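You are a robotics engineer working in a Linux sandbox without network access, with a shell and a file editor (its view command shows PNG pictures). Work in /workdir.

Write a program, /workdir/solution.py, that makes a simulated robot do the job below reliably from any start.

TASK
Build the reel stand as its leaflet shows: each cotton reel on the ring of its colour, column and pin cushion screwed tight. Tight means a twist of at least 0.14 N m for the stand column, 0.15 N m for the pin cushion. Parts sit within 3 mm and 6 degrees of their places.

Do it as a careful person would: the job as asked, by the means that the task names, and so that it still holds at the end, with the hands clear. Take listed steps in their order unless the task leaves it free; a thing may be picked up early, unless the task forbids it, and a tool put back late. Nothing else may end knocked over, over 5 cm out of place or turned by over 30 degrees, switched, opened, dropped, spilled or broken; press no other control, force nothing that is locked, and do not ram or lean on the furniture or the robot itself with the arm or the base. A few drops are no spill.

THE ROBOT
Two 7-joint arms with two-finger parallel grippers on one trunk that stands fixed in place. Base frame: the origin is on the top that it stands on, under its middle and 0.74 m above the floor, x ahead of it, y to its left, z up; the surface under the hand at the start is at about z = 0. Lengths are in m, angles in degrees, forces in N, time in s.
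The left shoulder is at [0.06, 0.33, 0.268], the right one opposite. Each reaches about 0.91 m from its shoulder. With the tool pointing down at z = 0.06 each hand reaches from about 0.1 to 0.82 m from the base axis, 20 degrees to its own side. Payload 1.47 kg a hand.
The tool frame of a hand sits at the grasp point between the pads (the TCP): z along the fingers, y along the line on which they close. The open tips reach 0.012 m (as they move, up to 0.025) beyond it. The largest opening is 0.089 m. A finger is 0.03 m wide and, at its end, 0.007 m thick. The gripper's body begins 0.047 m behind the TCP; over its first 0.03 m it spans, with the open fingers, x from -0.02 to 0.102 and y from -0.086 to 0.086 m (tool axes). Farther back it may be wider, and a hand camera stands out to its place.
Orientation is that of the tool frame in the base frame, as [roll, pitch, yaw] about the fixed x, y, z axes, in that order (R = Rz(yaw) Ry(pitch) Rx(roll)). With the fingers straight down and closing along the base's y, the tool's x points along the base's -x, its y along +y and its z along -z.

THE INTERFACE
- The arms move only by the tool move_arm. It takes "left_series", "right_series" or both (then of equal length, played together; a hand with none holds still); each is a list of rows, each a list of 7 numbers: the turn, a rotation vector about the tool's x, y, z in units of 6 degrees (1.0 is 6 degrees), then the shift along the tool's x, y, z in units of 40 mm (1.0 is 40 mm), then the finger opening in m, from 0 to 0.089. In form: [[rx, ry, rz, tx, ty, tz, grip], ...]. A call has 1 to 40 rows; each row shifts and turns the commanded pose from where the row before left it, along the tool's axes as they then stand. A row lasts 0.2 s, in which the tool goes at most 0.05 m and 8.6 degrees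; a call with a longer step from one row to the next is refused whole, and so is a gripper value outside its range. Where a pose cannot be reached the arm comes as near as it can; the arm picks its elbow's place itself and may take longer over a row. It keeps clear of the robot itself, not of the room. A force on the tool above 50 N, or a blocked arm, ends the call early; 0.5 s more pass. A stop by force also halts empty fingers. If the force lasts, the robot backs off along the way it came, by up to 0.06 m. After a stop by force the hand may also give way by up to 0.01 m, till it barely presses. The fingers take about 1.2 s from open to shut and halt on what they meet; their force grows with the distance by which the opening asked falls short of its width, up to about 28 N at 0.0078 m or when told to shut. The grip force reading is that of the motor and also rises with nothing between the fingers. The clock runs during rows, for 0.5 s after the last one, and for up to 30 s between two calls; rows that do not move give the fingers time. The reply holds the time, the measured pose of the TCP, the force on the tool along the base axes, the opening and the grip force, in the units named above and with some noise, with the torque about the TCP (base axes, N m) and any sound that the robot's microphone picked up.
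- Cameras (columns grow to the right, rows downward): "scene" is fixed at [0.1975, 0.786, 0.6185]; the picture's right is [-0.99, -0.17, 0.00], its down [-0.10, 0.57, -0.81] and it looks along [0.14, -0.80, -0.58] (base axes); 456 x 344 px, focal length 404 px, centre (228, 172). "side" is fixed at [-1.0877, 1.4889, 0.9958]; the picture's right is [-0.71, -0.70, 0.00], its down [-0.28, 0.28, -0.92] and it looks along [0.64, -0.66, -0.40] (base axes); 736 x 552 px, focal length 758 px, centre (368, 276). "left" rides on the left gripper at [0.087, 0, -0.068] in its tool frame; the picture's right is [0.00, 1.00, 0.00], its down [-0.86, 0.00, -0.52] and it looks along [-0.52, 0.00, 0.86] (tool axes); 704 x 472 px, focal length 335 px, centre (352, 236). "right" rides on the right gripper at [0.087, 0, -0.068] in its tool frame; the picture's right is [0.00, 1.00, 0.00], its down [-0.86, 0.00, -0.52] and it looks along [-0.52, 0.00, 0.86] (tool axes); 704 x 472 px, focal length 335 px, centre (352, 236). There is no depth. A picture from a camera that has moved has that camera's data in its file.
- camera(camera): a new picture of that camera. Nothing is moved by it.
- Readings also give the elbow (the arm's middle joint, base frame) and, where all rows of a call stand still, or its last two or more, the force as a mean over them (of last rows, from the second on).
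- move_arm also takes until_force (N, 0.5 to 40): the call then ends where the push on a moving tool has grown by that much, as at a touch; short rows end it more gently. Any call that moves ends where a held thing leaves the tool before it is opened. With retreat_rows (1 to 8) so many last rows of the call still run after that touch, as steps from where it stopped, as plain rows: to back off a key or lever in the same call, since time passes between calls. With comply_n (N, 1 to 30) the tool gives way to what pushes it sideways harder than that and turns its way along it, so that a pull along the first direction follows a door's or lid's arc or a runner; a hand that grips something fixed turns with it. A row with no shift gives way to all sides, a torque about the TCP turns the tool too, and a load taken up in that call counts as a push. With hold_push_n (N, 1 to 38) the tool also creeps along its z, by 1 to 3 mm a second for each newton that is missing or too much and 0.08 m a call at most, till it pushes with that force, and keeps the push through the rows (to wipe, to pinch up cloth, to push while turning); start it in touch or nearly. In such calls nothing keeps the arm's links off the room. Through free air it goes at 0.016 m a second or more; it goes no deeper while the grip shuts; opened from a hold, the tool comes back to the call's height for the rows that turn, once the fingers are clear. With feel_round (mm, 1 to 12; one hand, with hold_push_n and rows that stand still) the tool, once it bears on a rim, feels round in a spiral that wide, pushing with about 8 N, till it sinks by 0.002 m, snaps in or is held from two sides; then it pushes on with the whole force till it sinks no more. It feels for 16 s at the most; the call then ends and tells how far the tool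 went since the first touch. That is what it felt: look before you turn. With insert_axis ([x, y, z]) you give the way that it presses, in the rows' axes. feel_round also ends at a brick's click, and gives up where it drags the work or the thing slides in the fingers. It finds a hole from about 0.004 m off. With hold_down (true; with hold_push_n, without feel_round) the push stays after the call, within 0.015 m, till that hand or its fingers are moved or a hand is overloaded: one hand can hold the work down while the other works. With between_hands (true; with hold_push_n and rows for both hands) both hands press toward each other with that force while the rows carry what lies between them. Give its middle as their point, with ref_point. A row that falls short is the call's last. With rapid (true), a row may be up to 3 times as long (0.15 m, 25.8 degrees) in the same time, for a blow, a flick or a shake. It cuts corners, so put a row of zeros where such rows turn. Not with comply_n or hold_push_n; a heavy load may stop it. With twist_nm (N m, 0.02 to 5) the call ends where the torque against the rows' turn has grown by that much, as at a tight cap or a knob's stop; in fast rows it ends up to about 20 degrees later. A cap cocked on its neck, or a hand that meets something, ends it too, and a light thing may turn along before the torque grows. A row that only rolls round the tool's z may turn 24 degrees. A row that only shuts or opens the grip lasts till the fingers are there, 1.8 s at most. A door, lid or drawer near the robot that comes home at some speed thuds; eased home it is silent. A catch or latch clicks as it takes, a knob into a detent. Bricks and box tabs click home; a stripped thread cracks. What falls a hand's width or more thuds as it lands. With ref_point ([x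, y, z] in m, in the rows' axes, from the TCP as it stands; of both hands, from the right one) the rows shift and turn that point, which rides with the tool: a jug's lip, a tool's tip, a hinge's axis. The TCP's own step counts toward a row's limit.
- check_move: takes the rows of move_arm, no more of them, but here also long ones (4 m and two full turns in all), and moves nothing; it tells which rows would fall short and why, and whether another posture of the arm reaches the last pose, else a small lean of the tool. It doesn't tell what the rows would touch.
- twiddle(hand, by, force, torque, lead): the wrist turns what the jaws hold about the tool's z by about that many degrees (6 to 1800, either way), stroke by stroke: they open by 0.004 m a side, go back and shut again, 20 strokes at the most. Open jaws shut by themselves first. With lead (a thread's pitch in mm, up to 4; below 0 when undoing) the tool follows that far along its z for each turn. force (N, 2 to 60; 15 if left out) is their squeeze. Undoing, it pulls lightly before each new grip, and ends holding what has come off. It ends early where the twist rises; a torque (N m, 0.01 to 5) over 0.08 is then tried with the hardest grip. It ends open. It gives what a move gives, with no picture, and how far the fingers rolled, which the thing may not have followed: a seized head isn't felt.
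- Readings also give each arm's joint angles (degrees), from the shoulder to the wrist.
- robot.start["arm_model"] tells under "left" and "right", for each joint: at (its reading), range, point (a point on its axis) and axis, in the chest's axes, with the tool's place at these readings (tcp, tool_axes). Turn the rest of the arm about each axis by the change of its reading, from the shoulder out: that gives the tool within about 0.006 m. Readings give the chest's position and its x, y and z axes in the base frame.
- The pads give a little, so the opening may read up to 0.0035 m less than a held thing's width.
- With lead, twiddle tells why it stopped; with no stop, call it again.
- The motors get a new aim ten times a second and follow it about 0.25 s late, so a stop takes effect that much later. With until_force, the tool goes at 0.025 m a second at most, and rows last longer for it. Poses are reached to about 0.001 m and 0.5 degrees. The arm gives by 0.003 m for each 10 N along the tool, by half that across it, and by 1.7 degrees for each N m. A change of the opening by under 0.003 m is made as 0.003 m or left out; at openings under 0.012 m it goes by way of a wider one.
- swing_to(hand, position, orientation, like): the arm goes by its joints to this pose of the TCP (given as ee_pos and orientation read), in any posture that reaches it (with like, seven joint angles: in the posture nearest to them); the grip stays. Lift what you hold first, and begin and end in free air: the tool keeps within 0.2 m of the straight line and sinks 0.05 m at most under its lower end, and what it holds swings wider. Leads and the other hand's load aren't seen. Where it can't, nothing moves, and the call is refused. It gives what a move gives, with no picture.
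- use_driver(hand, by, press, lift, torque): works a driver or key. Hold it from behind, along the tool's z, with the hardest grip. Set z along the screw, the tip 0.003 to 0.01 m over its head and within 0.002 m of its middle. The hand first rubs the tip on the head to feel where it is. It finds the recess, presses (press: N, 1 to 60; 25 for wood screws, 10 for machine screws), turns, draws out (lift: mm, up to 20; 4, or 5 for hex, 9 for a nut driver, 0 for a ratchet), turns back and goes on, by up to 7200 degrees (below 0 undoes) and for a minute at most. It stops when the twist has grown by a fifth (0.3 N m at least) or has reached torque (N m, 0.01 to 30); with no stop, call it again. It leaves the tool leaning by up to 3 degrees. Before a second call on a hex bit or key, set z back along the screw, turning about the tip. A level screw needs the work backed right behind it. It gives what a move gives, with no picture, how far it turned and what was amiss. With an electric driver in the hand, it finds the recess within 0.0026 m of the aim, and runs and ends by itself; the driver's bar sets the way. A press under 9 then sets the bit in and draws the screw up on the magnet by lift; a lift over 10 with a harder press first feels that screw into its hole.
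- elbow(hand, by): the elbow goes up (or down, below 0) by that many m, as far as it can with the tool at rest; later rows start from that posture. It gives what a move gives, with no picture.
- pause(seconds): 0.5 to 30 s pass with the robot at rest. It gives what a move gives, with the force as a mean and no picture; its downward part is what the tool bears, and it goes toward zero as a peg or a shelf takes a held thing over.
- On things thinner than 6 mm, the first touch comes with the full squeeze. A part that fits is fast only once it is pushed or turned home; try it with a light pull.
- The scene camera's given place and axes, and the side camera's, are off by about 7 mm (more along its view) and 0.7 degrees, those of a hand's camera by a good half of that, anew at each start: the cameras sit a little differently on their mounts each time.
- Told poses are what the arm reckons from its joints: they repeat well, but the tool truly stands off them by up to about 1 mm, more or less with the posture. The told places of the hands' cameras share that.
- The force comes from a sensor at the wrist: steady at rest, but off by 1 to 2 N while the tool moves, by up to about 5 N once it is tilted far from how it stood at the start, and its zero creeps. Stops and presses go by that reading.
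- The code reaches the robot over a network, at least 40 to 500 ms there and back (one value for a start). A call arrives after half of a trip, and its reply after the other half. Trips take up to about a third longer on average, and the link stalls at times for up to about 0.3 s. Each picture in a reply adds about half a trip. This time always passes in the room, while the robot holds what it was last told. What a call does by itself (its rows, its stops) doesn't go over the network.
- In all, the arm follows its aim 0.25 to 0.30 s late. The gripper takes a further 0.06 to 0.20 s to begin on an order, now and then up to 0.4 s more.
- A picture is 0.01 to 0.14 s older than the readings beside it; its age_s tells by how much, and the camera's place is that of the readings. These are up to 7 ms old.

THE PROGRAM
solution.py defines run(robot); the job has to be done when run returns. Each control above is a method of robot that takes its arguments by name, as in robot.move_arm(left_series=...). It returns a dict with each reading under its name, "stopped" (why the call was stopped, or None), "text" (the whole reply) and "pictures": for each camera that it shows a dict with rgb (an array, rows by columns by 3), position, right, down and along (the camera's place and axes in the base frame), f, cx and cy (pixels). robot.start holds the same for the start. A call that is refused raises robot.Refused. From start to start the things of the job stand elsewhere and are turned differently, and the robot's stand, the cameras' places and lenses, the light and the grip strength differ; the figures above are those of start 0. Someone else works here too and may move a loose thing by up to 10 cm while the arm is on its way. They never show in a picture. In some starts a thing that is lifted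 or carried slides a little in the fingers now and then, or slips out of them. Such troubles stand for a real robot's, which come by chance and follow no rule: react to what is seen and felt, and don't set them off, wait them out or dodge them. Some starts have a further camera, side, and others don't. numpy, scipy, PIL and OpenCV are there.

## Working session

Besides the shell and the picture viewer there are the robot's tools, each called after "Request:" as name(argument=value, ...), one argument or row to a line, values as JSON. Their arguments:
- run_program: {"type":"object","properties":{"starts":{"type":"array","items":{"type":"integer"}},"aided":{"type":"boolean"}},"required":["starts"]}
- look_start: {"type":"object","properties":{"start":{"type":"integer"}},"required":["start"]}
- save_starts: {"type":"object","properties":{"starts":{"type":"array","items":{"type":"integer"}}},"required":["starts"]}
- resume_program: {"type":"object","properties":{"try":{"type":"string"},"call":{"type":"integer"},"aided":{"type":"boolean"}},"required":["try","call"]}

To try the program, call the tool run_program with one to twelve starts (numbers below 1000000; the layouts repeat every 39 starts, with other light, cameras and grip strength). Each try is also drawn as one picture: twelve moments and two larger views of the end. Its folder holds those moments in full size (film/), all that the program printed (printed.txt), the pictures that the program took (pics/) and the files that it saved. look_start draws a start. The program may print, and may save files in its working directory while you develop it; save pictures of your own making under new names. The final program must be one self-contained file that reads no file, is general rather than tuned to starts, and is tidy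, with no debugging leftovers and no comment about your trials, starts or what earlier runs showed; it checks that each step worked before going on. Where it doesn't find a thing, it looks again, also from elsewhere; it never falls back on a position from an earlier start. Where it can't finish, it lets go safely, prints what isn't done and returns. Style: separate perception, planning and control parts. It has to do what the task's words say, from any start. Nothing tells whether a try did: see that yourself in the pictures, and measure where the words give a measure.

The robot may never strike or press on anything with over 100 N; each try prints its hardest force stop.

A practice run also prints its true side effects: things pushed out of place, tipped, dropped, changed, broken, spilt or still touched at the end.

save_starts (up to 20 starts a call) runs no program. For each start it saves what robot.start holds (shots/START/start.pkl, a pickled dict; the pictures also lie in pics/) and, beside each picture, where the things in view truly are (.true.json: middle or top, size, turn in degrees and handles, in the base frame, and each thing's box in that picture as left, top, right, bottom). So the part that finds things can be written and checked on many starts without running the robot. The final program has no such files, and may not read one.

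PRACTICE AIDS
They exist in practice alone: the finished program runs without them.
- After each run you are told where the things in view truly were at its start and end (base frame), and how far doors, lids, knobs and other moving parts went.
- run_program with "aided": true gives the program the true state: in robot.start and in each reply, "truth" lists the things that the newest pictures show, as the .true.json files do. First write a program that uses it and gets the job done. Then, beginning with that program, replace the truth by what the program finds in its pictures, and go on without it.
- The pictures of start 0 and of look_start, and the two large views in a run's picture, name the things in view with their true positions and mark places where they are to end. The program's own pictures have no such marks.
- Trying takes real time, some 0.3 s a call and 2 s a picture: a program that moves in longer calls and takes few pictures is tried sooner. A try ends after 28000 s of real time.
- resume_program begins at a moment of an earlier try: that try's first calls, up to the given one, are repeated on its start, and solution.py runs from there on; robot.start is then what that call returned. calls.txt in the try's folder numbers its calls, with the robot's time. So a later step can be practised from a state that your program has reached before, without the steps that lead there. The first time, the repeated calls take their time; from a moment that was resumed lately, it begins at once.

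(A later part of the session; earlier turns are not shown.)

```bash
cd /workdir && cat src/c2_find.py src/c3_parts.py
```

```text
# =============================================================================
# Perception: finding the board, the block, the leaflet and the foot
# =============================================================================

TABLE_AREA = np.array([[-0.06, -0.70], [0.72, 0.66]])
WIDE_AREA = np.array([[-0.16, -0.82], [0.86, 0.82]])


def area_round(point, reach):
    return point[:2] + [[-reach], [reach]]


class Evidence:
    """Views, less the pixels that show the robot or things that are known already."""

    def __init__(self, views, known=()):
        self.views, hulls = list(views), [thing.hull() for thing in known]
        self.masks = {view: view.clear_of(view.finger_hulls() + view.robot_hulls + hulls) for view in self.views}

    def shown(self, view, points, pixels):
        return view.lookup(self.masks[view], pixels)

    def read(self, view, points, materials):
        """At the points: whether the view shows them, and the chance of the materials there."""
        pixels = view.project(points)
        shown = self.shown(view, points, pixels)
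        return shown, shown * view.chance(pixels, materials)

    def read_edges(self, view, points, tangents):
        """At the points: whether the view shows them, and how clearly an edge runs along the tangents."""
        pixels = view.project(points)
        shown = self.shown(view, points, pixels)
        x, y = np.moveaxis(unit(view.project(points + MM * tangents) - pixels), -1, 0)
        slant = view.lookup(view.slant, pixels)
        return shown, shown * (slant[..., 0] * (y * y - x * x) - slant[..., 1] * 2 * x * y)

    def showing(self, point, radius):
        """The views that may show something within the radius of the point."""
        around = point + radius * np.vstack([np.zeros(3), np.eye(3), -np.eye(3)])
        return [view for view in self.views if self.shown(view, around, view.project(around)).any()]

    def peaks(self, material, height, size, area, count, scene=None):
        """Places in the area where the views agree on a patch of the material."""
        cell = 4 * MM
        xs, ys = (np.arange(low, high, cell) for low, high in area.T)
        points = grid(xs, ys, [height])
        shown, chances = np.sum([self.read(view, points, MATERIALS.index(material)) for view in self.views], 0)
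        inner, outer = (ndimage.gaussian_filter((chances / (shown + 1)).reshape(len(xs), len(ys)), width * size / cell)
                        for width in (0.7, 2.5))
        patches = inner - 0.9 * outer
        tops = ((patches == ndimage.maximum_filter(patches, 7)) * patches).ravel() * (scene.likelihood(points) if scene else 1)
        order = np.argsort(-tops)[:count]
        return points[order[tops[order] > 0.015]]


class LayeredEvidence(Evidence):
    """Views in which known things hide only what lies behind them; slower, but right amid other things."""

    def __init__(self, views, known=()):
        self.views, self.known = list(views), list(known)

    def shown(self, view, points, pixels):
        return view.sees(points.reshape(-1, 3), self.known).reshape(points.shape[:-1])


def climb(score, starts, spread, rounds=6, tries=40):
    """Improve each start by ever smaller random steps; the best figures of all, and their score."""
    random = np.random.default_rng(0)
    starts = np.array(starts, float)
    for k in range(rounds):
        steps = random.normal(size=(len(starts), tries, starts.shape[1])) * spread * 0.62 ** k
        steps[:, 0] = 0
        candidates = starts[:, None] + steps
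        scores = score(candidates.reshape(-1, starts.shape[1])).reshape(len(starts), tries)
        starts, best = candidates[np.arange(len(starts)), scores.argmax(1)], scores.max(1)
        keep = np.argsort(-best)[:max(2, len(starts) // 2)]
        starts, best = starts[keep], best[keep]
    return starts[0], float(best[0])


def find_pattern(evidence, pattern, starts, spread):
    """The level pose in which a pattern best explains the views; starts are x, y, z and turn."""
    points, materials, weights = (np.concatenate(column) for column in zip(*(
        (spots, np.full(len(spots), MATERIALS.index(name)), np.full(len(spots), weight / len(spots)))
        for spots, name, weight in pattern)))

    def score(figures):
        turns = Rotation.from_euler("z", figures[:, 3:], degrees=True).as_matrix()
        world = figures[:, None, :3] + points @ turns.transpose(0, 2, 1)
        shown, chances = np.sum([evidence.read(view, world, materials) for view in evidence.views], 0)
        return chances @ weights / (shown @ np.maximum(weights, 0) + 0.25)

    starts = np.array(starts, float)
    if not len(starts):
        return pose(), 0.0
    best, quality = climb(score, starts[np.argsort(-score(starts))[:6]], spread, rounds=7)
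    return pose(best[:3], turn(UP, best[3])), quality


def border(corners, count):
    """As many points on each side of a polygon, so that its short sides count as much as its long ones."""
    return np.vstack([np.linspace(start, end, count + 2)[1:-1] for start, end in zip(corners, np.roll(corners, -1, 0))])


def find_board(evidence):
    half = BOARD_SIZE[:2] / 2
    pattern = [(border(rectangle(*(half - inset), BOARD_SIZE[2]), 10), name, weight) for inset, name, weight in
               ((0.011, "felt", 0.4), (0.022, "felt", 0.3), (0.05, "felt", 0.3), (0, "felt", -0.3), (-0.012, "felt", -0.2))]
    spots = evidence.peaks("felt", BOARD_SIZE[2], 0.12, TABLE_AREA, 1)
    starts = [(x + dx, y + dy, 0, yaw) for x, y, _ in spots
              for dx, dy, yaw in grid([-0.03, 0, 0.03], np.linspace(-0.3, 0.3, 41), range(-30, 31, 6))]
    place, quality = find_pattern(evidence, pattern, starts, [0.015, 0.02, 0, 3])
    return Box(place, BOARD_SIZE), quality


def find_block(evidence, board):
    half, top = BLOCK_SIZE[:2] / 2, BLOCK_SIZE[2]
    area = np.array([board.hull().min(0), board.hull().max(0)])[:, :2]
    pattern = [(border(rectangle(*(half - 4 * MM), top), 9), "wood", 0.6),
               (grid([0], PIN_SPACING * np.arange(-2, 3), top + np.array([0.015, 0.03, 0.045])), "wood", 0.4),
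               (border(rectangle(*(half + 6 * MM), top), 7), "wood", -0.5)]
    starts = [(x, y + dy, BOARD_SIZE[2], bearing(board.pose[:3, 0]))
              for x, y, _ in evidence.peaks("wood", BOARD_SIZE[2] + top, 0.03, area, 4)
              for dy in np.linspace(-0.06, 0.06, 7)]
    place, quality = find_pattern(evidence, pattern, starts, [0.01, 0.015, 0, 3])
    return Box(place, BLOCK_SIZE), quality


def find_leaflet(evidence, board):
    def on_face(across, up):
        return np.array([LEAFLET_FACE[0] * [1, 0, 1] + y * EY + s * unit(LEAFLET_FACE[3] - LEAFLET_FACE[0])
                         for y, s in grid(across, up)])

    half = LEAFLET_SIZE[1] / 2
    along, rising = np.linspace(-half + 0.01, half - 0.01, 21), np.linspace(0.01, 0.12, 8)
    pattern = [(on_face(along, [0.005, 0.014]), "grey", 0.6), (on_face([0.006 - half, half - 0.006], rising), "grey", 0.4),
               (on_face(along, [-0.008]), "grey", -0.5), (on_face([-0.008 - half, half + 0.008], rising), "grey", -0.4)]
    starts = [(*carry(board.pose, [BOARD_SIZE[0] / 2 + x, y, 0]), bearing(board.pose[:3, 0]))
              for x, y in grid(np.arange(0, 0.12, 0.01), np.arange(-0.2, 0.21, 0.02))]
    place, quality = find_pattern(evidence, pattern, starts, [0.008, 0.015, 0, 3])
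    return Leaflet(place), quality


def best_fitting(views, guesses, outline):
    """Of the guesses at a thing that lies flat, the one that the views bear out best, with its outline fitted."""
    fits = [(fit_outline(views, guess, outline, [6, 6, 0, 0, 0, 2]), guess) for guess in guesses if guess]
    fit, guess = max(fits, key=lambda each: each[0].support * each[0].count)
    return replace(guess, pose=fit.pose)


def find_foot(evidence, area=TABLE_AREA):
    ring = spokes(1, 0.8)
    pattern = [(ring_place(colour) + 0.7 * RING_RADIUS * ring, colour, 0.14) for colour in COLOURS]
    pattern.append((0.025 * ring + FOOT_TOP * UP, "dark", 0.3))
    starts = [(*(spot - turn(UP, yaw) @ ring_place(colour))[:2], BOARD_SIZE[2], yaw) for colour in ("yellow", "red", "blue")
              for spot in evidence.peaks(colour, BOARD_SIZE[2] + FOOT_TOP, 0.012, area, 3) for yaw in range(0, 360, 10)]
    place, quality = find_pattern(evidence, pattern, starts, [0.005, 0.005, 0.002, 5])
    return Part("foot", place), quality
# =============================================================================
# Perception: finding the small parts, on the table, on the stand and in the hand
# =============================================================================

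REST_TILTS = {"column": (90, 0), "pin": (90, 0), "reel": (0, 90, 60), "thimble": (0, 90, 130, 180),
              "dish": (0, 180), "cushion": (0, 70, 165)}
# The materials by which a part is first spotted, each with the height and the size of its patch.
TELLTALES = {"column": [("dark", 0.020, 0.014)], "pin": [("wood", height, 0.005) for height in (0.009, 0.039, 0.08)],
             "reel": [("thread", 0.025, 0.010), ("wood", 0.048, 0.011), ("wood", 0.020, 0.011)],
             "thimble": [("grey", 0.016, 0.006)], "dish": [("wood", 0.015, 0.024)], "cushion": [("red", 0.034, 0.016)]}


class Looks:
    """For each angle between a part's axis and the eye: points that show it, points just beside it, and its edges."""

    STEP, INSIDE, BESIDE, EDGES = 5, 64, 24, 64

    def __init__(self, kind):
        part = Part(kind, pose(), COLOURS[0])
        self.shape = part.shape
        towards = [np.array([np.sin(a), 0, np.cos(a)]) for a in np.radians(np.arange(0, 181, self.STEP))]
        self.points, self.segments = map(np.array, zip(*map(self._surface, towards)))
        self.weights = np.repeat([1 / self.INSIDE, -0.6 / self.BESIDE], [self.INSIDE, self.BESIDE])
        outlines = [turned_edges(part, self.shape.middle + 0.2 * toward, MM) for toward in towards]
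        counts = np.array([len(edges.points) for edges in outlines])
        outlines = [edges[np.linspace(0, count - 1, self.EDGES).astype(int)] for edges, count in zip(outlines, counts)]
        self.edge_points = np.array([edges.points - self.shape.middle for edges in outlines])
        self.edge_tangents = np.array([edges.tangents for edges in outlines])
        self.edge_lengths = counts / counts.mean()

    def _surface(self, toward):
        shape = self.shape
        spread = (np.arange(1000)[:, None] * [0.7548777, 0.5698403]) % 1 * 2 - 1
        half = np.array([shape.radius, shape.radius * abs(toward[2]) + shape.height / 2 * toward[0]]) + 6 * MM
        probe = (spread * half) @ [EY, np.cross(toward, EY)] + shape.bound * toward
        nearest, least = probe.copy(), np.full(len(probe), np.inf)
        for _ in range(24):
            distance = shape.distance(probe + shape.middle)
            nearer = (distance < least) & (least > 0.3 * MM)
            nearest[nearer], least[nearer] = probe[nearer], distance[nearer]
            probe = probe - np.maximum(distance, 0.3 * MM)[:, None] * toward
        chosen = nearest[np.concatenate([np.resize(np.flatnonzero(least <= 0.3 * MM), self.INSIDE),
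                                         np.resize(np.flatnonzero((least > 2 * MM) & (least < 6 * MM)), self.BESIDE)])]
        section = np.column_stack([np.hypot(chosen[:, 0], chosen[:, 1]), chosen[:, 2] + shape.middle[2]])
        return chosen, np.argmin([rod_distance(section, corner, corner + run, 0)
                                  for corner, run in zip(shape.outline, shape.runs)], 0)

    def facing(self, eye, middles, axes):
        """For parts with these middles and axes: which of the looks the eye sees, and in what axes."""
        toward = unit(eye - middles)
        cosine = (toward * axes).sum(1)
        side = unit(toward - cosine[:, None] * axes + 1e-9)
        angles = np.round(np.degrees(np.arccos(np.clip(cosine, -1, 1))) / self.STEP).astype(int)
        return angles, np.stack([side, np.cross(axes, side), axes], 1)


LOOKS = {kind: Looks(kind) for kind in FITTINGS}


def match_terms(evidence, part, middles, axes):
    """For each place of the part: how well the materials agree, how well the edges, and in how many views."""
    looks = LOOKS[part.kind]
    materials = np.array([MATERIALS.index(name) for name in part.materials])[looks.segments]
    colour, coloured, edge, edged = np.zeros((4, len(middles)))
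    for view in evidence.showing(middles.mean(0), part.shape.bound + np.ptp(middles, axis=0).max() / 2):
        angles, frames = looks.facing(view.eye, middles, axes)
        shown, chances = evidence.read(view, middles[:, None] + looks.points[angles] @ frames, materials[angles])
        colour += chances @ looks.weights
        coloured += shown @ np.maximum(looks.weights, 0)
        shown, clearness = evidence.read_edges(view, middles[:, None] + looks.edge_points[angles] @ frames,
                                               looks.edge_tangents[angles] @ frames)
        edge += shown.mean(1) * 0.25 + (clearness - 0.25 * shown).mean(1) * looks.edge_lengths[angles]
        edged += shown.mean(1)
    return colour / (coloured + 0.2), edge / (edged + 0.2), coloured


def match_part(evidence, part, middles, axes):
    colour, edge, _ = match_terms(evidence, part, middles, axes)
    return (colour + edge) / 2


def running_on(evidence, part, middles, axes):
    """How far the views show a pin to go on beyond its ends, as the board's frame and other strips of wood do."""
    if part.kind != "pin":
        return np.zeros(len(middles))
    beyond = (part.shape.height + 2 * MM) * axes
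    return np.maximum(0, np.max([match_part(evidence, part, middles + side * beyond, axes) for side in (-1, 1)], 0))


def judge(views, part, others):
    """How well the views bear out the part where it is thought to be, from 0 to 1."""
    return float(match_part(LayeredEvidence(views, others), part, part.middle[None], part.axis[None])[0])


def thread_colour(views, reel, others):
    """The colour of a reel's thread, and its share of all the votes."""
    looks, evidence, votes = LOOKS["reel"], LayeredEvidence(views, others), np.full(len(COLOURS), 1e-6)
    for view in views:
        (angle,), (frame,) = looks.facing(view.eye, reel.middle[None], reel.axis[None])
        thread = (np.array(reel.shape.materials)[looks.segments[angle]] == "thread") & (looks.weights > 0)
        points = reel.middle + looks.points[angle, thread] @ frame
        votes += [evidence.read(view, points, MATERIALS.index(colour))[1].sum() for colour in COLOURS]
    return COLOURS[votes.argmax()], votes.max() / (votes.sum() + 2)


def recolour(views, scene, reel):
    """If the reel is clearly of another colour than was thought, swap the two names. True if so."""
    colour, share = thread_colour(views, reel, scene.things(but=[reel]))
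    twin = next(other for other in scene.all("reel") if other.colour == colour)
    if twin is reel or twin.fitted or share < 0.6:
        return False
    reel.colour, twin.colour = twin.colour, reel.colour
    return True


def resting(shape, scene, figures):
    """Middles and axes of a shape that lies on the floor; figures are x, y, azimuth and tilt."""
    azimuth, tilt = np.radians(figures[:, 2:].T)
    axes = np.column_stack([np.sin(tilt) * np.cos(azimuth), np.sin(tilt) * np.sin(azimuth), np.cos(tilt)])
    across = np.column_stack([-np.sin(azimuth), np.cos(azimuth), 0 * tilt])
    rims = (shape.rings(8) - shape.middle) @ np.stack([np.cross(across, axes), across, axes], 1)
    rims[..., :2] += figures[:, None, :2]
    return np.column_stack([figures[:, :2], (scene.floor(rims) - rims[..., 2]).max(1)]), axes


def centred(shape, middle, axis):
    return pose(middle - shape.middle[2] * axis, axes_along(axis))


def rest_pose(shape, scene, spot, azimuth, tilt):
    (middle,), (axis,) = resting(shape, scene, np.array([[*spot[:2], azimuth, tilt]], float))
    return centred(shape, middle, axis)


def rest_near(evidence, scene, part, spot, tilt, reach):
    """The best way for the part to rest near the spot at about that tilt, and its match."""
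    def score(figures):
        middles, axes = resting(part.shape, scene, figures)
        return match_part(evidence, part, middles, axes) - 0.6 * running_on(evidence, part, middles, axes)

    starts = [(*spot[:2], azimuth, tilt) for azimuth in range(0, 360, 45 if tilt % 180 else 120)]
    best, match = climb(score, starts, [reach, reach, 22, 6 if tilt % 180 or part.kind == "dish" else 0], rounds=7)
    return rest_pose(part.shape, scene, best[:2], *best[2:]), match


def hovering(scene, part):
    """How far the part's lowest point is above the floor."""
    rims = carry(part.pose, part.shape.rings(24))
    return float((rims[:, 2] - scene.floor(rims)).min())


def polished(views, part, guess, others, spread=(3, 3, 3, 8, 8, 0)):
    """A copy of the part with its outline fitted from a guess, and how well the views bear it out."""
    trial = replace(part, pose=guess)
    trial.pose = fit_outline(views, trial, turned_edges, spread, (5, 3, 2, 2), others).pose
    return trial, judge(views, trial, others)


def clashes(part, others):
    """Whether the part would take up the room of another thing."""
    core = np.array([part.at(share * part.shape.height) for share in (0.25, 0.5, 0.75)])
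    return any(other.distance(core).min() < 0 or (isinstance(other, Part) and other.kind == part.kind
               and np.linalg.norm(other.middle - part.middle) < 1.4 * part.shape.radius) for other in others)


def find_part(views, scene, part, area=TABLE_AREA, hints=()):
    """The pose in which a loose part best explains the views, and how well, from 0 to 1."""
    others, size = scene.things(but=[part]), TELLTALES[part.kind][0][2]
    evidence = Evidence(views, [thing for thing in others if thing is not scene.foot or part.kind == "column"]
                        + (scene.frame() if part.kind == "pin" else []))

    def spots():
        yield from hints
        for material, height, width in TELLTALES[part.kind]:
            yield from evidence.peaks(part.colour if material == "thread" else material, height, width, area, 5, scene)

    guesses, tried = [], []
    for spot in spots():
        if all(np.linalg.norm((spot - earlier)[:2]) > size for earlier in tried):
            guesses += [rest_near(evidence, scene, part, spot, tilt, 0.6 * size + 2 * MM) for tilt in REST_TILTS[part.kind]]
            tried.append(spot)
        if max(score for _, score in guesses) > 0.55:
            break
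    guesses = [guess for guess, _ in sorted(guesses, key=lambda each: -each[1])[:4]]
    guesses += [part.pose] * (len(hints) > 0)
    if part.kind == "column" and guesses:
        guesses.append(pose(carry(guesses[0], COLUMN_BODY * UP), axes_along(-guesses[0][:3, 2])))
    results = [(part.pose, 0.0)]
    for guess in guesses:
        trial, score = polished(views, part, guess, others)
        in_the_open = match_terms(evidence, trial, trial.middle[None], trial.axis[None])[2] > 0.3
        if in_the_open and not clashes(trial, others):
            score -= 0.6 * running_on(LayeredEvidence(views, others), trial, trial.middle[None], trial.axis[None])[0]
            results.append((trial.pose, score * (1 if hints else scene.likelihood(trial.middle))
                            - 0.02 * max(0, abs(hovering(scene, trial)) / MM - 2.5)))
    return max(results, key=lambda result: result[1])


def find_on_mates(views, scene, part):
    """The same for a part that sits on or over its seat, or for a pin in the block."""
    fitting, others = FITTINGS[part.kind], scene.things(but=[part])
    guesses = [scene.seat(part, raised) for raised in np.arange(0, fitting.entry + MM, 5 * MM)]
    if part.kind == "pin":
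        leans = [pose()] + [pose(-MM * side, axes_along(UP + 0.11 * side)) for side in spokes(1, 1)]
        guesses += [place @ lean for place in scene.pin_places() for lean in leans
                    if all(pin.distance(carry(place, 0.01 * UP)) > 0 for pin in others if pin in scene.all("pin"))]
    trials = sorted((replace(part, pose=guess) for guess in guesses), key=lambda trial: -judge(views, trial, others))[:2]
    trial, score = max((polished(views, part, trial.pose, others,
                                 (1, 1, 0.3, 2, 2, 0) if scene.stored(trial) else (0.4, 0.4, 3, 1, 1, 0))
                        for trial in trials), key=lambda result: result[1])
    return trial.pose, score


def find_lodged(views, scene, part, holder):
    """The same for a part that has fallen onto the holder or leans against it."""
    shape, random = part.shape, np.random.default_rng(0)
    others = [thing for thing in scene.things(but=[part]) if thing.distance(holder.hull()).min() < 0.08]
    evidence = LayeredEvidence(views, others)

    def has_room(middles):
        room = np.min([thing.distance(middles) for thing in others], 0)
        return (room > 0.7 * min(shape.radius, shape.height / 2)) & (room < shape.bound)

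    def score(figures):
        return match_part(evidence, part, figures[:, :3], unit(figures[:, 3:])) * has_room(figures[:, :3])

    low, high = holder.hull().min(0) - shape.bound, holder.hull().max(0) + shape.bound
    middles = random.uniform([*low[:2], 0.01], [*high[:2], 0.18], (150000, 3))
    middles = middles[has_room(middles)]
    material = MATERIALS.index(part.colour if part.kind == "reel" else TELLTALES[part.kind][0][0])
    shown, chances = np.sum([evidence.read(view, middles, material) for view in views], 0)
    weights = (chances / (shown + 1)) ** 6 + 1e-9
    starts = np.column_stack([random.choice(middles, 160, p=weights / weights.sum()), unit(random.normal(size=(160, 3)))])
    figures, _ = climb(score, starts, [6 * MM] * 3 + [0.7] * 3, rounds=9)
    axis = unit(figures[3:]) * (-1 if part.kind in ("pin", "reel") and figures[5] < 0 else 1)
    trial, match = polished(views, part, centred(shape, figures[:3], axis), others)
    return trial.pose, match * (not clashes(trial, others))


def find_in_hand(view, part, hold):
    """How a held part lies in the tool frame now, and how well the view bears that out.

    One view tells little along its line of sight, so a slide or swivel is believed only if it explains it clearly better."""
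    pinch = pose([0, 0, fingertip_reach(view.opening) - 10 * MM])
    place, pads = inverse(pinch) @ hold, Box(view.tool @ pinch, np.zeros(3))
    down = -UP @ view.tool[:3, :3]
    firm, loose = [0.6, 0.4, 0.2, 0.5, 0.7, 0.5], [1.2 + 3 * abs(down[0]), 0.4, 1.2 + 3 * abs(down[2]), 0.7, 3, 0.7]
    results = []
    for spread, slide, swivel in [(firm, 0, 0)] + [(loose, *start) for start in grid([0, 5, 11], [0, -7, 7, -18, 18])]:
        fit = fit_outline([view], pads, lambda _, eye: placed_edges(part, place, eye), spread, (5, 3, 2, 2),
                          start=[slide * down[0], 0, slide * down[2], 0, swivel, 0])
        trial = replace(part, pose=fit.pose @ place)
        match = judge([view], trial, ())
        merit = 0.6 * match + 0.4 * fit.support + (0.05 if spread is firm else -0.03 * fit.strain)
        results.append((inverse(view.tool) @ trial.pose, match, merit))
    return max(results, key=lambda result: result[2])[:2]


def find_on_rim(view, part, hold, height):
    """The same for a held part whose underside bears on something of a known height, which settles the line of sight."""
    place = view.tool @ hold
    low, pivot, results = place[:3, 3], carry(place, max(part.shape.height, 0.05) * UP), []
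    for way in (low - view.eye, place[:3, 2]):
        guess = low + way * (height - low[2]) / way[2]
        trial = replace(part, pose=pose(guess, axes_along(pivot - guess, view.tool[:3, 0])))
        fit = fit_outline([view], trial, turned_edges, [1.5, 1, 0.05, 0.7, 1.5, 0], (6, 4, 3, 2, 2))
        match = judge([view], replace(part, pose=fit.pose), ())
        results.append((inverse(view.tool) @ fit.pose, match, 0.6 * match + 0.4 * fit.support))
    return max(results, key=lambda result: result[2])[:2]


def straightened(scene, part):
    """The part's pose, without the small tilt that cannot be there if it stands on a level floor."""
    level = np.ptp(scene.floor(carry(part.pose, 0.5 * part.shape.radius * spokes(1, 1)))) < MM
    stands = level and part.tilt < (3 if part.kind == "dish" else 8) and hovering(scene, part) < 3 * MM
    return centred(part.shape, part.middle, UP) if stands and not scene.stored(part) else part.pose


def judge_foot(views, scene):
    return fit_outline(views, scene.foot, foot_edges, [1, 1, 1, 0.5, 0.5, 1], (3, 2), scene.stand()[1:]).support
```

```bash
cd /workdir && cat src/d_kin.py src/e1_plan.py
```

```text
# =============================================================================
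# Planning: kinematics
# =============================================================================

class Kinematics:
    """One arm's joints, worked out for many postures at once."""

    def __init__(self, model, chest):
        self.zero = np.radians(model["at"])
        self.limits = np.radians(model["range"])
        self.points = carry(chest, model["point"])
        self.axes = unit(model["axis"]) @ chest[:3, :3].T
        tool_axes = Rotation.from_matrix(np.transpose(model["tool_axes"])).as_matrix()
        self.tool = chest @ pose(model["tcp"], tool_axes)
        self.shoulder = self.points[1]
        self.cross = np.array([np.cross(np.eye(3), axis) for axis in self.axes])
        self.link_of, self.link_spheres = self._skin()

    def _skin(self):
        p, a = self.points, self.axes
        wrist_end = p[6] - 0.09 * self.tool[:3, 2]
        forearm = p[4] + ((p[3] - p[4]) @ a[4]) * a[4]
        pieces = [(0, spheres([p[1] - 0.035 * a[1], p[1] + 0.035 * a[1]], 0.058)),
                  (1, spheres(np.linspace(p[1], p[2], 5)[1:], 0.065)),
                  (2, spheres([p[3] - 0.045 * a[3], p[3] + 0.045 * a[3]], 0.06)),
                  (3, spheres(np.linspace(forearm, p[4], 6)[:-1], 0.055)),
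                  (4, spheres([p[4] - 0.04 * a[5], p[4] + 0.04 * a[5]], 0.052)),
                  (5, spheres([wrist_end, (wrist_end + p[6]) / 2], 0.048))]
        return (np.concatenate([[link] * len(s) for link, s in pieces]),
                np.vstack([s for _, s in pieces]))

    def links(self, joints):
        """Each link's displacement from the model's posture: (postures, 7, 4, 4)."""
        change = (np.atleast_2d(joints) - self.zero)[..., None, None]
        spin = np.eye(3) + np.sin(change) * self.cross + (1 - np.cos(change)) * (self.cross @ self.cross)
        moves = np.zeros(spin.shape[:2] + (4, 4))
        moves[..., :3, :3], moves[..., 3, 3] = spin, 1
        moves[..., :3, 3] = self.points - np.einsum("njab,jb->nja", spin, self.points)
        for j in range(1, 7):
            moves[:, j] = moves[:, j - 1] @ moves[:, j]
        return moves

    def tools(self, joints):
        return self.links(joints)[:, 6] @ self.tool

    def body(self, joints):
        """Spheres that cover the arm: (postures, spheres, 4)."""
        moves = self.links(joints)[:, self.link_of]
        centres = np.einsum("nsab,sb->nsa", moves[..., :3, :3], self.link_spheres[:, :3]) + moves[..., :3, 3]
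        radii = np.broadcast_to(self.link_spheres[:, 3:], centres.shape[:2] + (1,))
        return np.concatenate([centres, radii], -1)

    def _jacobian(self, joints):
        moves = self.links(joints)
        tools = moves[:, 6] @ self.tool
        axes = np.einsum("njab,jb->nja", moves[..., :3, :3], self.axes)
        points = np.einsum("njab,jb->nja", moves[..., :3, :3], self.points) + moves[..., :3, 3]
        linear = np.cross(axes, tools[:, None, :3, 3] - points)
        return tools, np.concatenate([linear, 0.3 * axes], -1).transpose(0, 2, 1)

    def solve(self, targets, seeds, rounds=40, margin=np.radians(6)):
        """Postures near the seeds that reach the targets, and which of them do."""
        joints = np.array(seeds, float)
        low, high = self.limits[:, 0] + margin, self.limits[:, 1] - margin
        for _ in range(rounds + 1):
            joints = np.clip(joints, low, high)
            tools, jacobian = self._jacobian(joints)
            spin = Rotation.from_matrix(targets[..., :3, :3] @ tools[:, :3, :3].transpose(0, 2, 1))
            error = np.hstack([targets[..., :3, 3] - tools[:, :3, 3], 0.3 * spin.as_rotvec()])
            miss = np.linalg.norm(error, axis=1)
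            if miss.max() < 2e-4:
                break
            pull = np.einsum("nij,ni->nj", jacobian, error)
            pinned = ((joints <= low) & (pull < 0)) | ((joints >= high) & (pull > 0))
            jacobian = jacobian * ~pinned[:, None]
            damped = jacobian @ jacobian.transpose(0, 2, 1) + 4e-4 * np.eye(6)
            step = np.einsum("nij,ni->nj", jacobian, np.linalg.solve(damped, error[..., None])[..., 0])
            joints += step / np.maximum(1, np.abs(step).max(1, keepdims=True) / 0.35)
        return np.clip(joints, low, high), miss < 1e-3

    def seeds(self, target):
        """Elbow-up first guesses for a tool pose."""
        wrist = target[:3, 3] - 0.25 * target[:3, 2] - self.shoulder
        swivel = np.arctan2(wrist[1], wrist[0]) * np.sign(self.axes[0, 2])
        return np.array([[swivel - 0.8 * lean, bend, lean, 2.1, 0, 1.2, roll]
                         for lean, bend in ((0, 0.0), (0.9, 0.2), (-0.9, 0.2)) for roll in (-2.1, 0.0, 2.1)])

    def awkwardness(self, joints):
        """Low for postures with the elbow up and the wrist not flipped, far from joint limits and singularities."""
        joints = np.atleast_2d(joints)
        room = np.minimum(joints - self.limits[:, 0], self.limits[:, 1] - joints)
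        _, jacobian = self._jacobian(joints)
        weakest = np.linalg.svd(jacobian, compute_uv=False)[:, -1]
        return ((np.clip(0.45 - room, 0, None) / 0.3) ** 2).sum(1) + 0.15 * (joints[:, 2] ** 2 + joints[:, 4] ** 2) \
            + (np.clip(0.12 - weakest, 0, None) / 0.05) ** 2 + 10 * ((abs(joints[:, 4]) > 0.9) & (joints[:, 5] < 0.26))
# =============================================================================
# Planning: free space, postures and ways
# =============================================================================

ARMS_APART = 0.037  # the robot does not let its arms come nearer to each other


def post_distance(points, x, y, radius, top):
    over = np.stack([np.hypot(points[..., 0] - x, points[..., 1] - y) - radius, points[..., 2] - top], -1)
    return np.linalg.norm(np.maximum(over, 0), axis=-1) + np.minimum(over.max(-1), 0)


def mast_distance(points):
    return np.minimum.reduce([
        post_distance(points, -0.01, 0, 0.049, 0.05), post_distance(points, -0.01, 0, 0.036, 0.09),
        box_distance(points - [-0.03, 0, 0.095], np.array([0.092, 0.03, 0.013])),
        rod_distance(points, [-0.005, 0, 0.1], [-0.18, 0, 0.83], 0.02)])


def pedestal_distance(points, shoulder):
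    return np.minimum.reduce([post_distance(points, shoulder[0], shoulder[1], 0.065, 0.012),
                              post_distance(points, shoulder[0], shoulder[1], 0.052, shoulder[2] + 0.05)])


def placed(poses, balls):
    """Spheres of a frame at each of its poses: (poses, spheres, 4)."""
    centres = np.einsum("nab,sb->nsa", poses[:, :3, :3], balls[:, :3]) + poses[:, None, :3, 3]
    return np.concatenate([centres, np.broadcast_to(balls[:, 3:], centres.shape[:2] + (1,))], -1)


def sphere_gap(balls, others):
    gaps = np.linalg.norm(balls[:, :, None, :3] - others[:, :3], axis=-1) - balls[:, :, None, 3] - others[:, 3]
    return gaps.min((1, 2))


class Space:
    """Tells how far a hand, its load and its arm stay from everything else."""

    def __init__(self, scene, arms):
        self.scene, self.arms = scene, arms

    def room_gap(self, balls, ignore=(), floor=True):
        centres, radii = balls[..., :3], balls[..., 3]
        gap = (centres[..., 2] - radii).min(1) + (0 if floor else 1)
        low, high = centres.min((0, 1)), centres.max((0, 1))
        for thing in self.scene.things(but=ignore) + ([self.scene.board] if floor and self.scene.board else []):
            if isinstance(thing, Part):
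                apart = np.linalg.norm(thing.middle - np.clip(thing.middle, low, high))
                if apart > thing.shape.bound + radii.max() + 0.04:
                    continue
            gap = np.minimum(gap, (thing.distance(centres) - radii).min(1))
        return gap

    def stand_gap(self, balls):
        centres = balls[..., :3]
        nearest = np.minimum.reduce([mast_distance(centres)] + [
            pedestal_distance(centres, arm.kinematics.shoulder) for arm in self.arms.values()])
        return (nearest - balls[..., 3]).min(1)

    def robot_hulls(self, arm):
        """Convex bodies round what the arm's camera may see of the robot, but for its own hand."""
        other = self.other(arm)
        hulls = [np.vstack([each.kinematics.shoulder * [1, 1, k] + 0.068 * spokes(1, 0.5) for k in (0, 1.2)])
                 for each in self.arms.values()]
        hulls += [np.vstack([[-0.01, 0, z] + 0.052 * spokes(1, 0.5) for z in (0, 0.1)]),
                  grid([-0.125, 0.065], [-0.032, 0.032], [0.08, 0.11]),
                  carry(other.pose, grid([-0.06, 0.115], [-0.06, 0.06], [-0.2, -0.047])),
                  carry(other.pose, grid([-0.02, 0.02], [-0.08, 0.08], [-0.05, 0.025]))]
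        return hulls

    def other(self, arm):
        return next(each for each in self.arms.values() if each is not arm)

    def hand_gap(self, tools, opening, ignore=(), floor=True):
        """Clearance of the hand at each tool pose; without floor, the fingers may come close to that."""
        tools = np.asarray(tools).reshape(-1, 4, 4)
        fingers, palm = placed(tools, finger_spheres(opening)), placed(tools, PALM + [0, 0, 0, 2 * MM])
        return np.minimum.reduce([self.room_gap(fingers, ignore, floor), self.room_gap(palm, ignore),
                                  self.stand_gap(np.hstack([fingers, palm])) - 8 * MM])

    def arm_gap(self, arm, joints):
        """Clearance of the arm from the room, and of arm and hand from the robot, its other arm waiting."""
        body, links = arm.kinematics.body(joints), arm.kinematics.link_of
        palm = placed(arm.kinematics.tools(joints), PALM)
        fingers = placed(arm.kinematics.tools(joints), finger_spheres(WIDE_OPEN)[::4])
        other = self.other(arm)
        other_hand = np.vstack([PALM, finger_spheres(WIDE_OPEN)[::4]])
        others = np.vstack([other.kinematics.body(other.waiting)[0],
                            placed(other.kinematics.tools(other.waiting), other_hand)[0]])
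        folded = np.linalg.norm(palm[:, :, None, :3] - body[:, None, links <= 1, :3], axis=-1) \
            - palm[:, :, None, 3] - body[:, None, links <= 1, 3]
        return np.minimum.reduce([
            self.room_gap(body[:, links >= 2]), self.stand_gap(body[:, links >= 4]),
            (mast_distance(body[..., :3]) - body[..., 3]).min(1),
            sphere_gap(np.hstack([body, palm]), others) - ARMS_APART, folded.min((1, 2)),
            (pedestal_distance(fingers[..., :3], other.kinematics.shoulder) - fingers[..., 3]).min(1) - ARMS_APART])

    def postures(self, arm, tools, start=None):
        """The best chain of postures through the tool poses, with its cost; None if there is none."""
        kinematics = arm.kinematics
        joints = kinematics.seeds(tools[0]) if start is None else start[None]
        cost, chain = np.zeros(len(joints)), []
        for tool in tools:
            before, (joints, reached) = joints, kinematics.solve(tool, joints)
            if chain:
                reached &= np.abs(joints - before).max(1) < 1.6
            gap = self.arm_gap(arm, joints)
            reached &= gap > 8 * MM
            if not reached.any():
                return None
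            chain = [link[reached] for link in chain + [joints]]
            joints = chain[-1]
            cramped = (np.maximum(0, 0.04 - gap[reached]) / 0.025) ** 2
            cost = np.maximum(cost[reached], kinematics.awkwardness(joints) + cramped)
        cost = cost + 0.04 * np.abs(chain[0] - arm.joints).max(1)
        best = cost.argmin()
        return [link[best] for link in chain], float(cost[best])

    def sweep_gap(self, arm, start, end):
        """Least clearance on a swing, less the margin that the uncertain middle of a swing needs."""
        span = np.abs(end - start).max()
        share = np.linspace(0, 1, int(span / 0.06) + 3)
        joints = start + share[:, None] * (end - start)
        tools = arm.kinematics.tools(joints)
        balls = np.vstack([finger_spheres(arm.opening), PALM] + ([arm.load_spheres()] if arm.load else []))
        balls = placed(tools, balls)
        gaps = np.array([self.room_gap(balls, [arm.load]), self.stand_gap(balls), self.arm_gap(arm, joints) + 15 * MM])
        margin = np.minimum(25 * MM, 0.06 * span * np.minimum(share, 1 - share))
        cramped_start = np.minimum(0, gaps[:, :1] - 6 * MM) * np.clip(2 - 2.5 * share, 0, 1)
        return float((gaps - margin - cramped_start).min())

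    def legs(self, arm, start, end):
        """The postures that cut a swing into legs on which the tool keeps near a straight line, as the robot demands."""
        points = arm.kinematics.tools(np.linspace(start, end, 33))[:, :3, 3]
        strays = np.linalg.norm(points - np.linspace(points[0], points[-1], 33), axis=1).max()
        if strays < 0.17 and points[:, 2].min() > min(points[0, 2], points[-1, 2]) - 0.04:
            return [end]
        return self.legs(arm, start, (start + end) / 2) + self.legs(arm, (start + end) / 2, end)

    def _raised(self, arm, joints):
        """Free postures above the given one, with the tool turned the same."""
        kinematics = arm.kinematics
        tool = kinematics.tools(joints)[0]
        offsets = [0.05 * UP, 0.12 * UP, 0.22 * UP] + [rise * UP + out * side for side in (EX, EY, -EX, -EY)
                                                       for rise, out in ((0.04, 0.05), (0.14, 0.11))]
        targets = np.array([shifted(tool, offset) for offset in offsets])
        raised, reached = kinematics.solve(targets, np.tile(joints, (len(targets), 1)))
        return list(raised[reached & (self.arm_gap(arm, raised) > 0) & (self.hand_gap(targets, arm.opening, [arm.load]) > 0)])

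    def way(self, arm, goal, barred=()):
        """Postures to swing through to the goal, the goal included; None if no free way is found.

        A load is kept low. barred lists pairs of postures between which the arm will not swing."""
        def free_legs(first, second):
            legs = self.legs(arm, first, second)
            refused = any(np.abs(np.subtract(pair, [first, legs[0]])).max() < 0.05 for pair in barred)
            return legs if not refused and self.sweep_gap(arm, first, second) > 0 else []

        start = arm.joints
        if len(free_legs(start, goal)) == 1:
            return [goal]
        nodes = [start, goal] + self._raised(arm, start) + self._raised(arm, goal) + list(arm.trail)
        for share in (0.5, 0.33, 0.67):
            middle = start + share * (goal - start)
            for bend, elbow, wrist in ((-0.2, 2.0, 1.4), (-0.5, 2.1, 1.6)):
                nodes.append(np.array([middle[0], bend, middle[2] / 2, elbow, middle[4] / 2, wrist, middle[6]]))
        length, checked = np.abs(np.array(nodes)[:, None] - np.array(nodes)).max(-1) + 0.6, {}
        if arm.load:
            length += 4 * arm.kinematics.tools(nodes)[:, 2, 3]
        while True:
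            distances, parents = dijkstra(length, indices=0, return_predecessors=True)
            if not np.isfinite(distances[1]):
                return None
            path = [1]
            while path[0] != 0:
                path.insert(0, parents[path[0]])
            swings = list(zip(path, path[1:]))
            first, second = next((swing for swing in swings if swing not in checked), (0, 0))
            if first == second:
                return [posture for swing in swings for posture in checked[swing]]
            legs = checked[first, second] = free_legs(nodes[first], nodes[second])
            length[first, second] += 5 * (len(legs) - 1) if legs else np.inf
```

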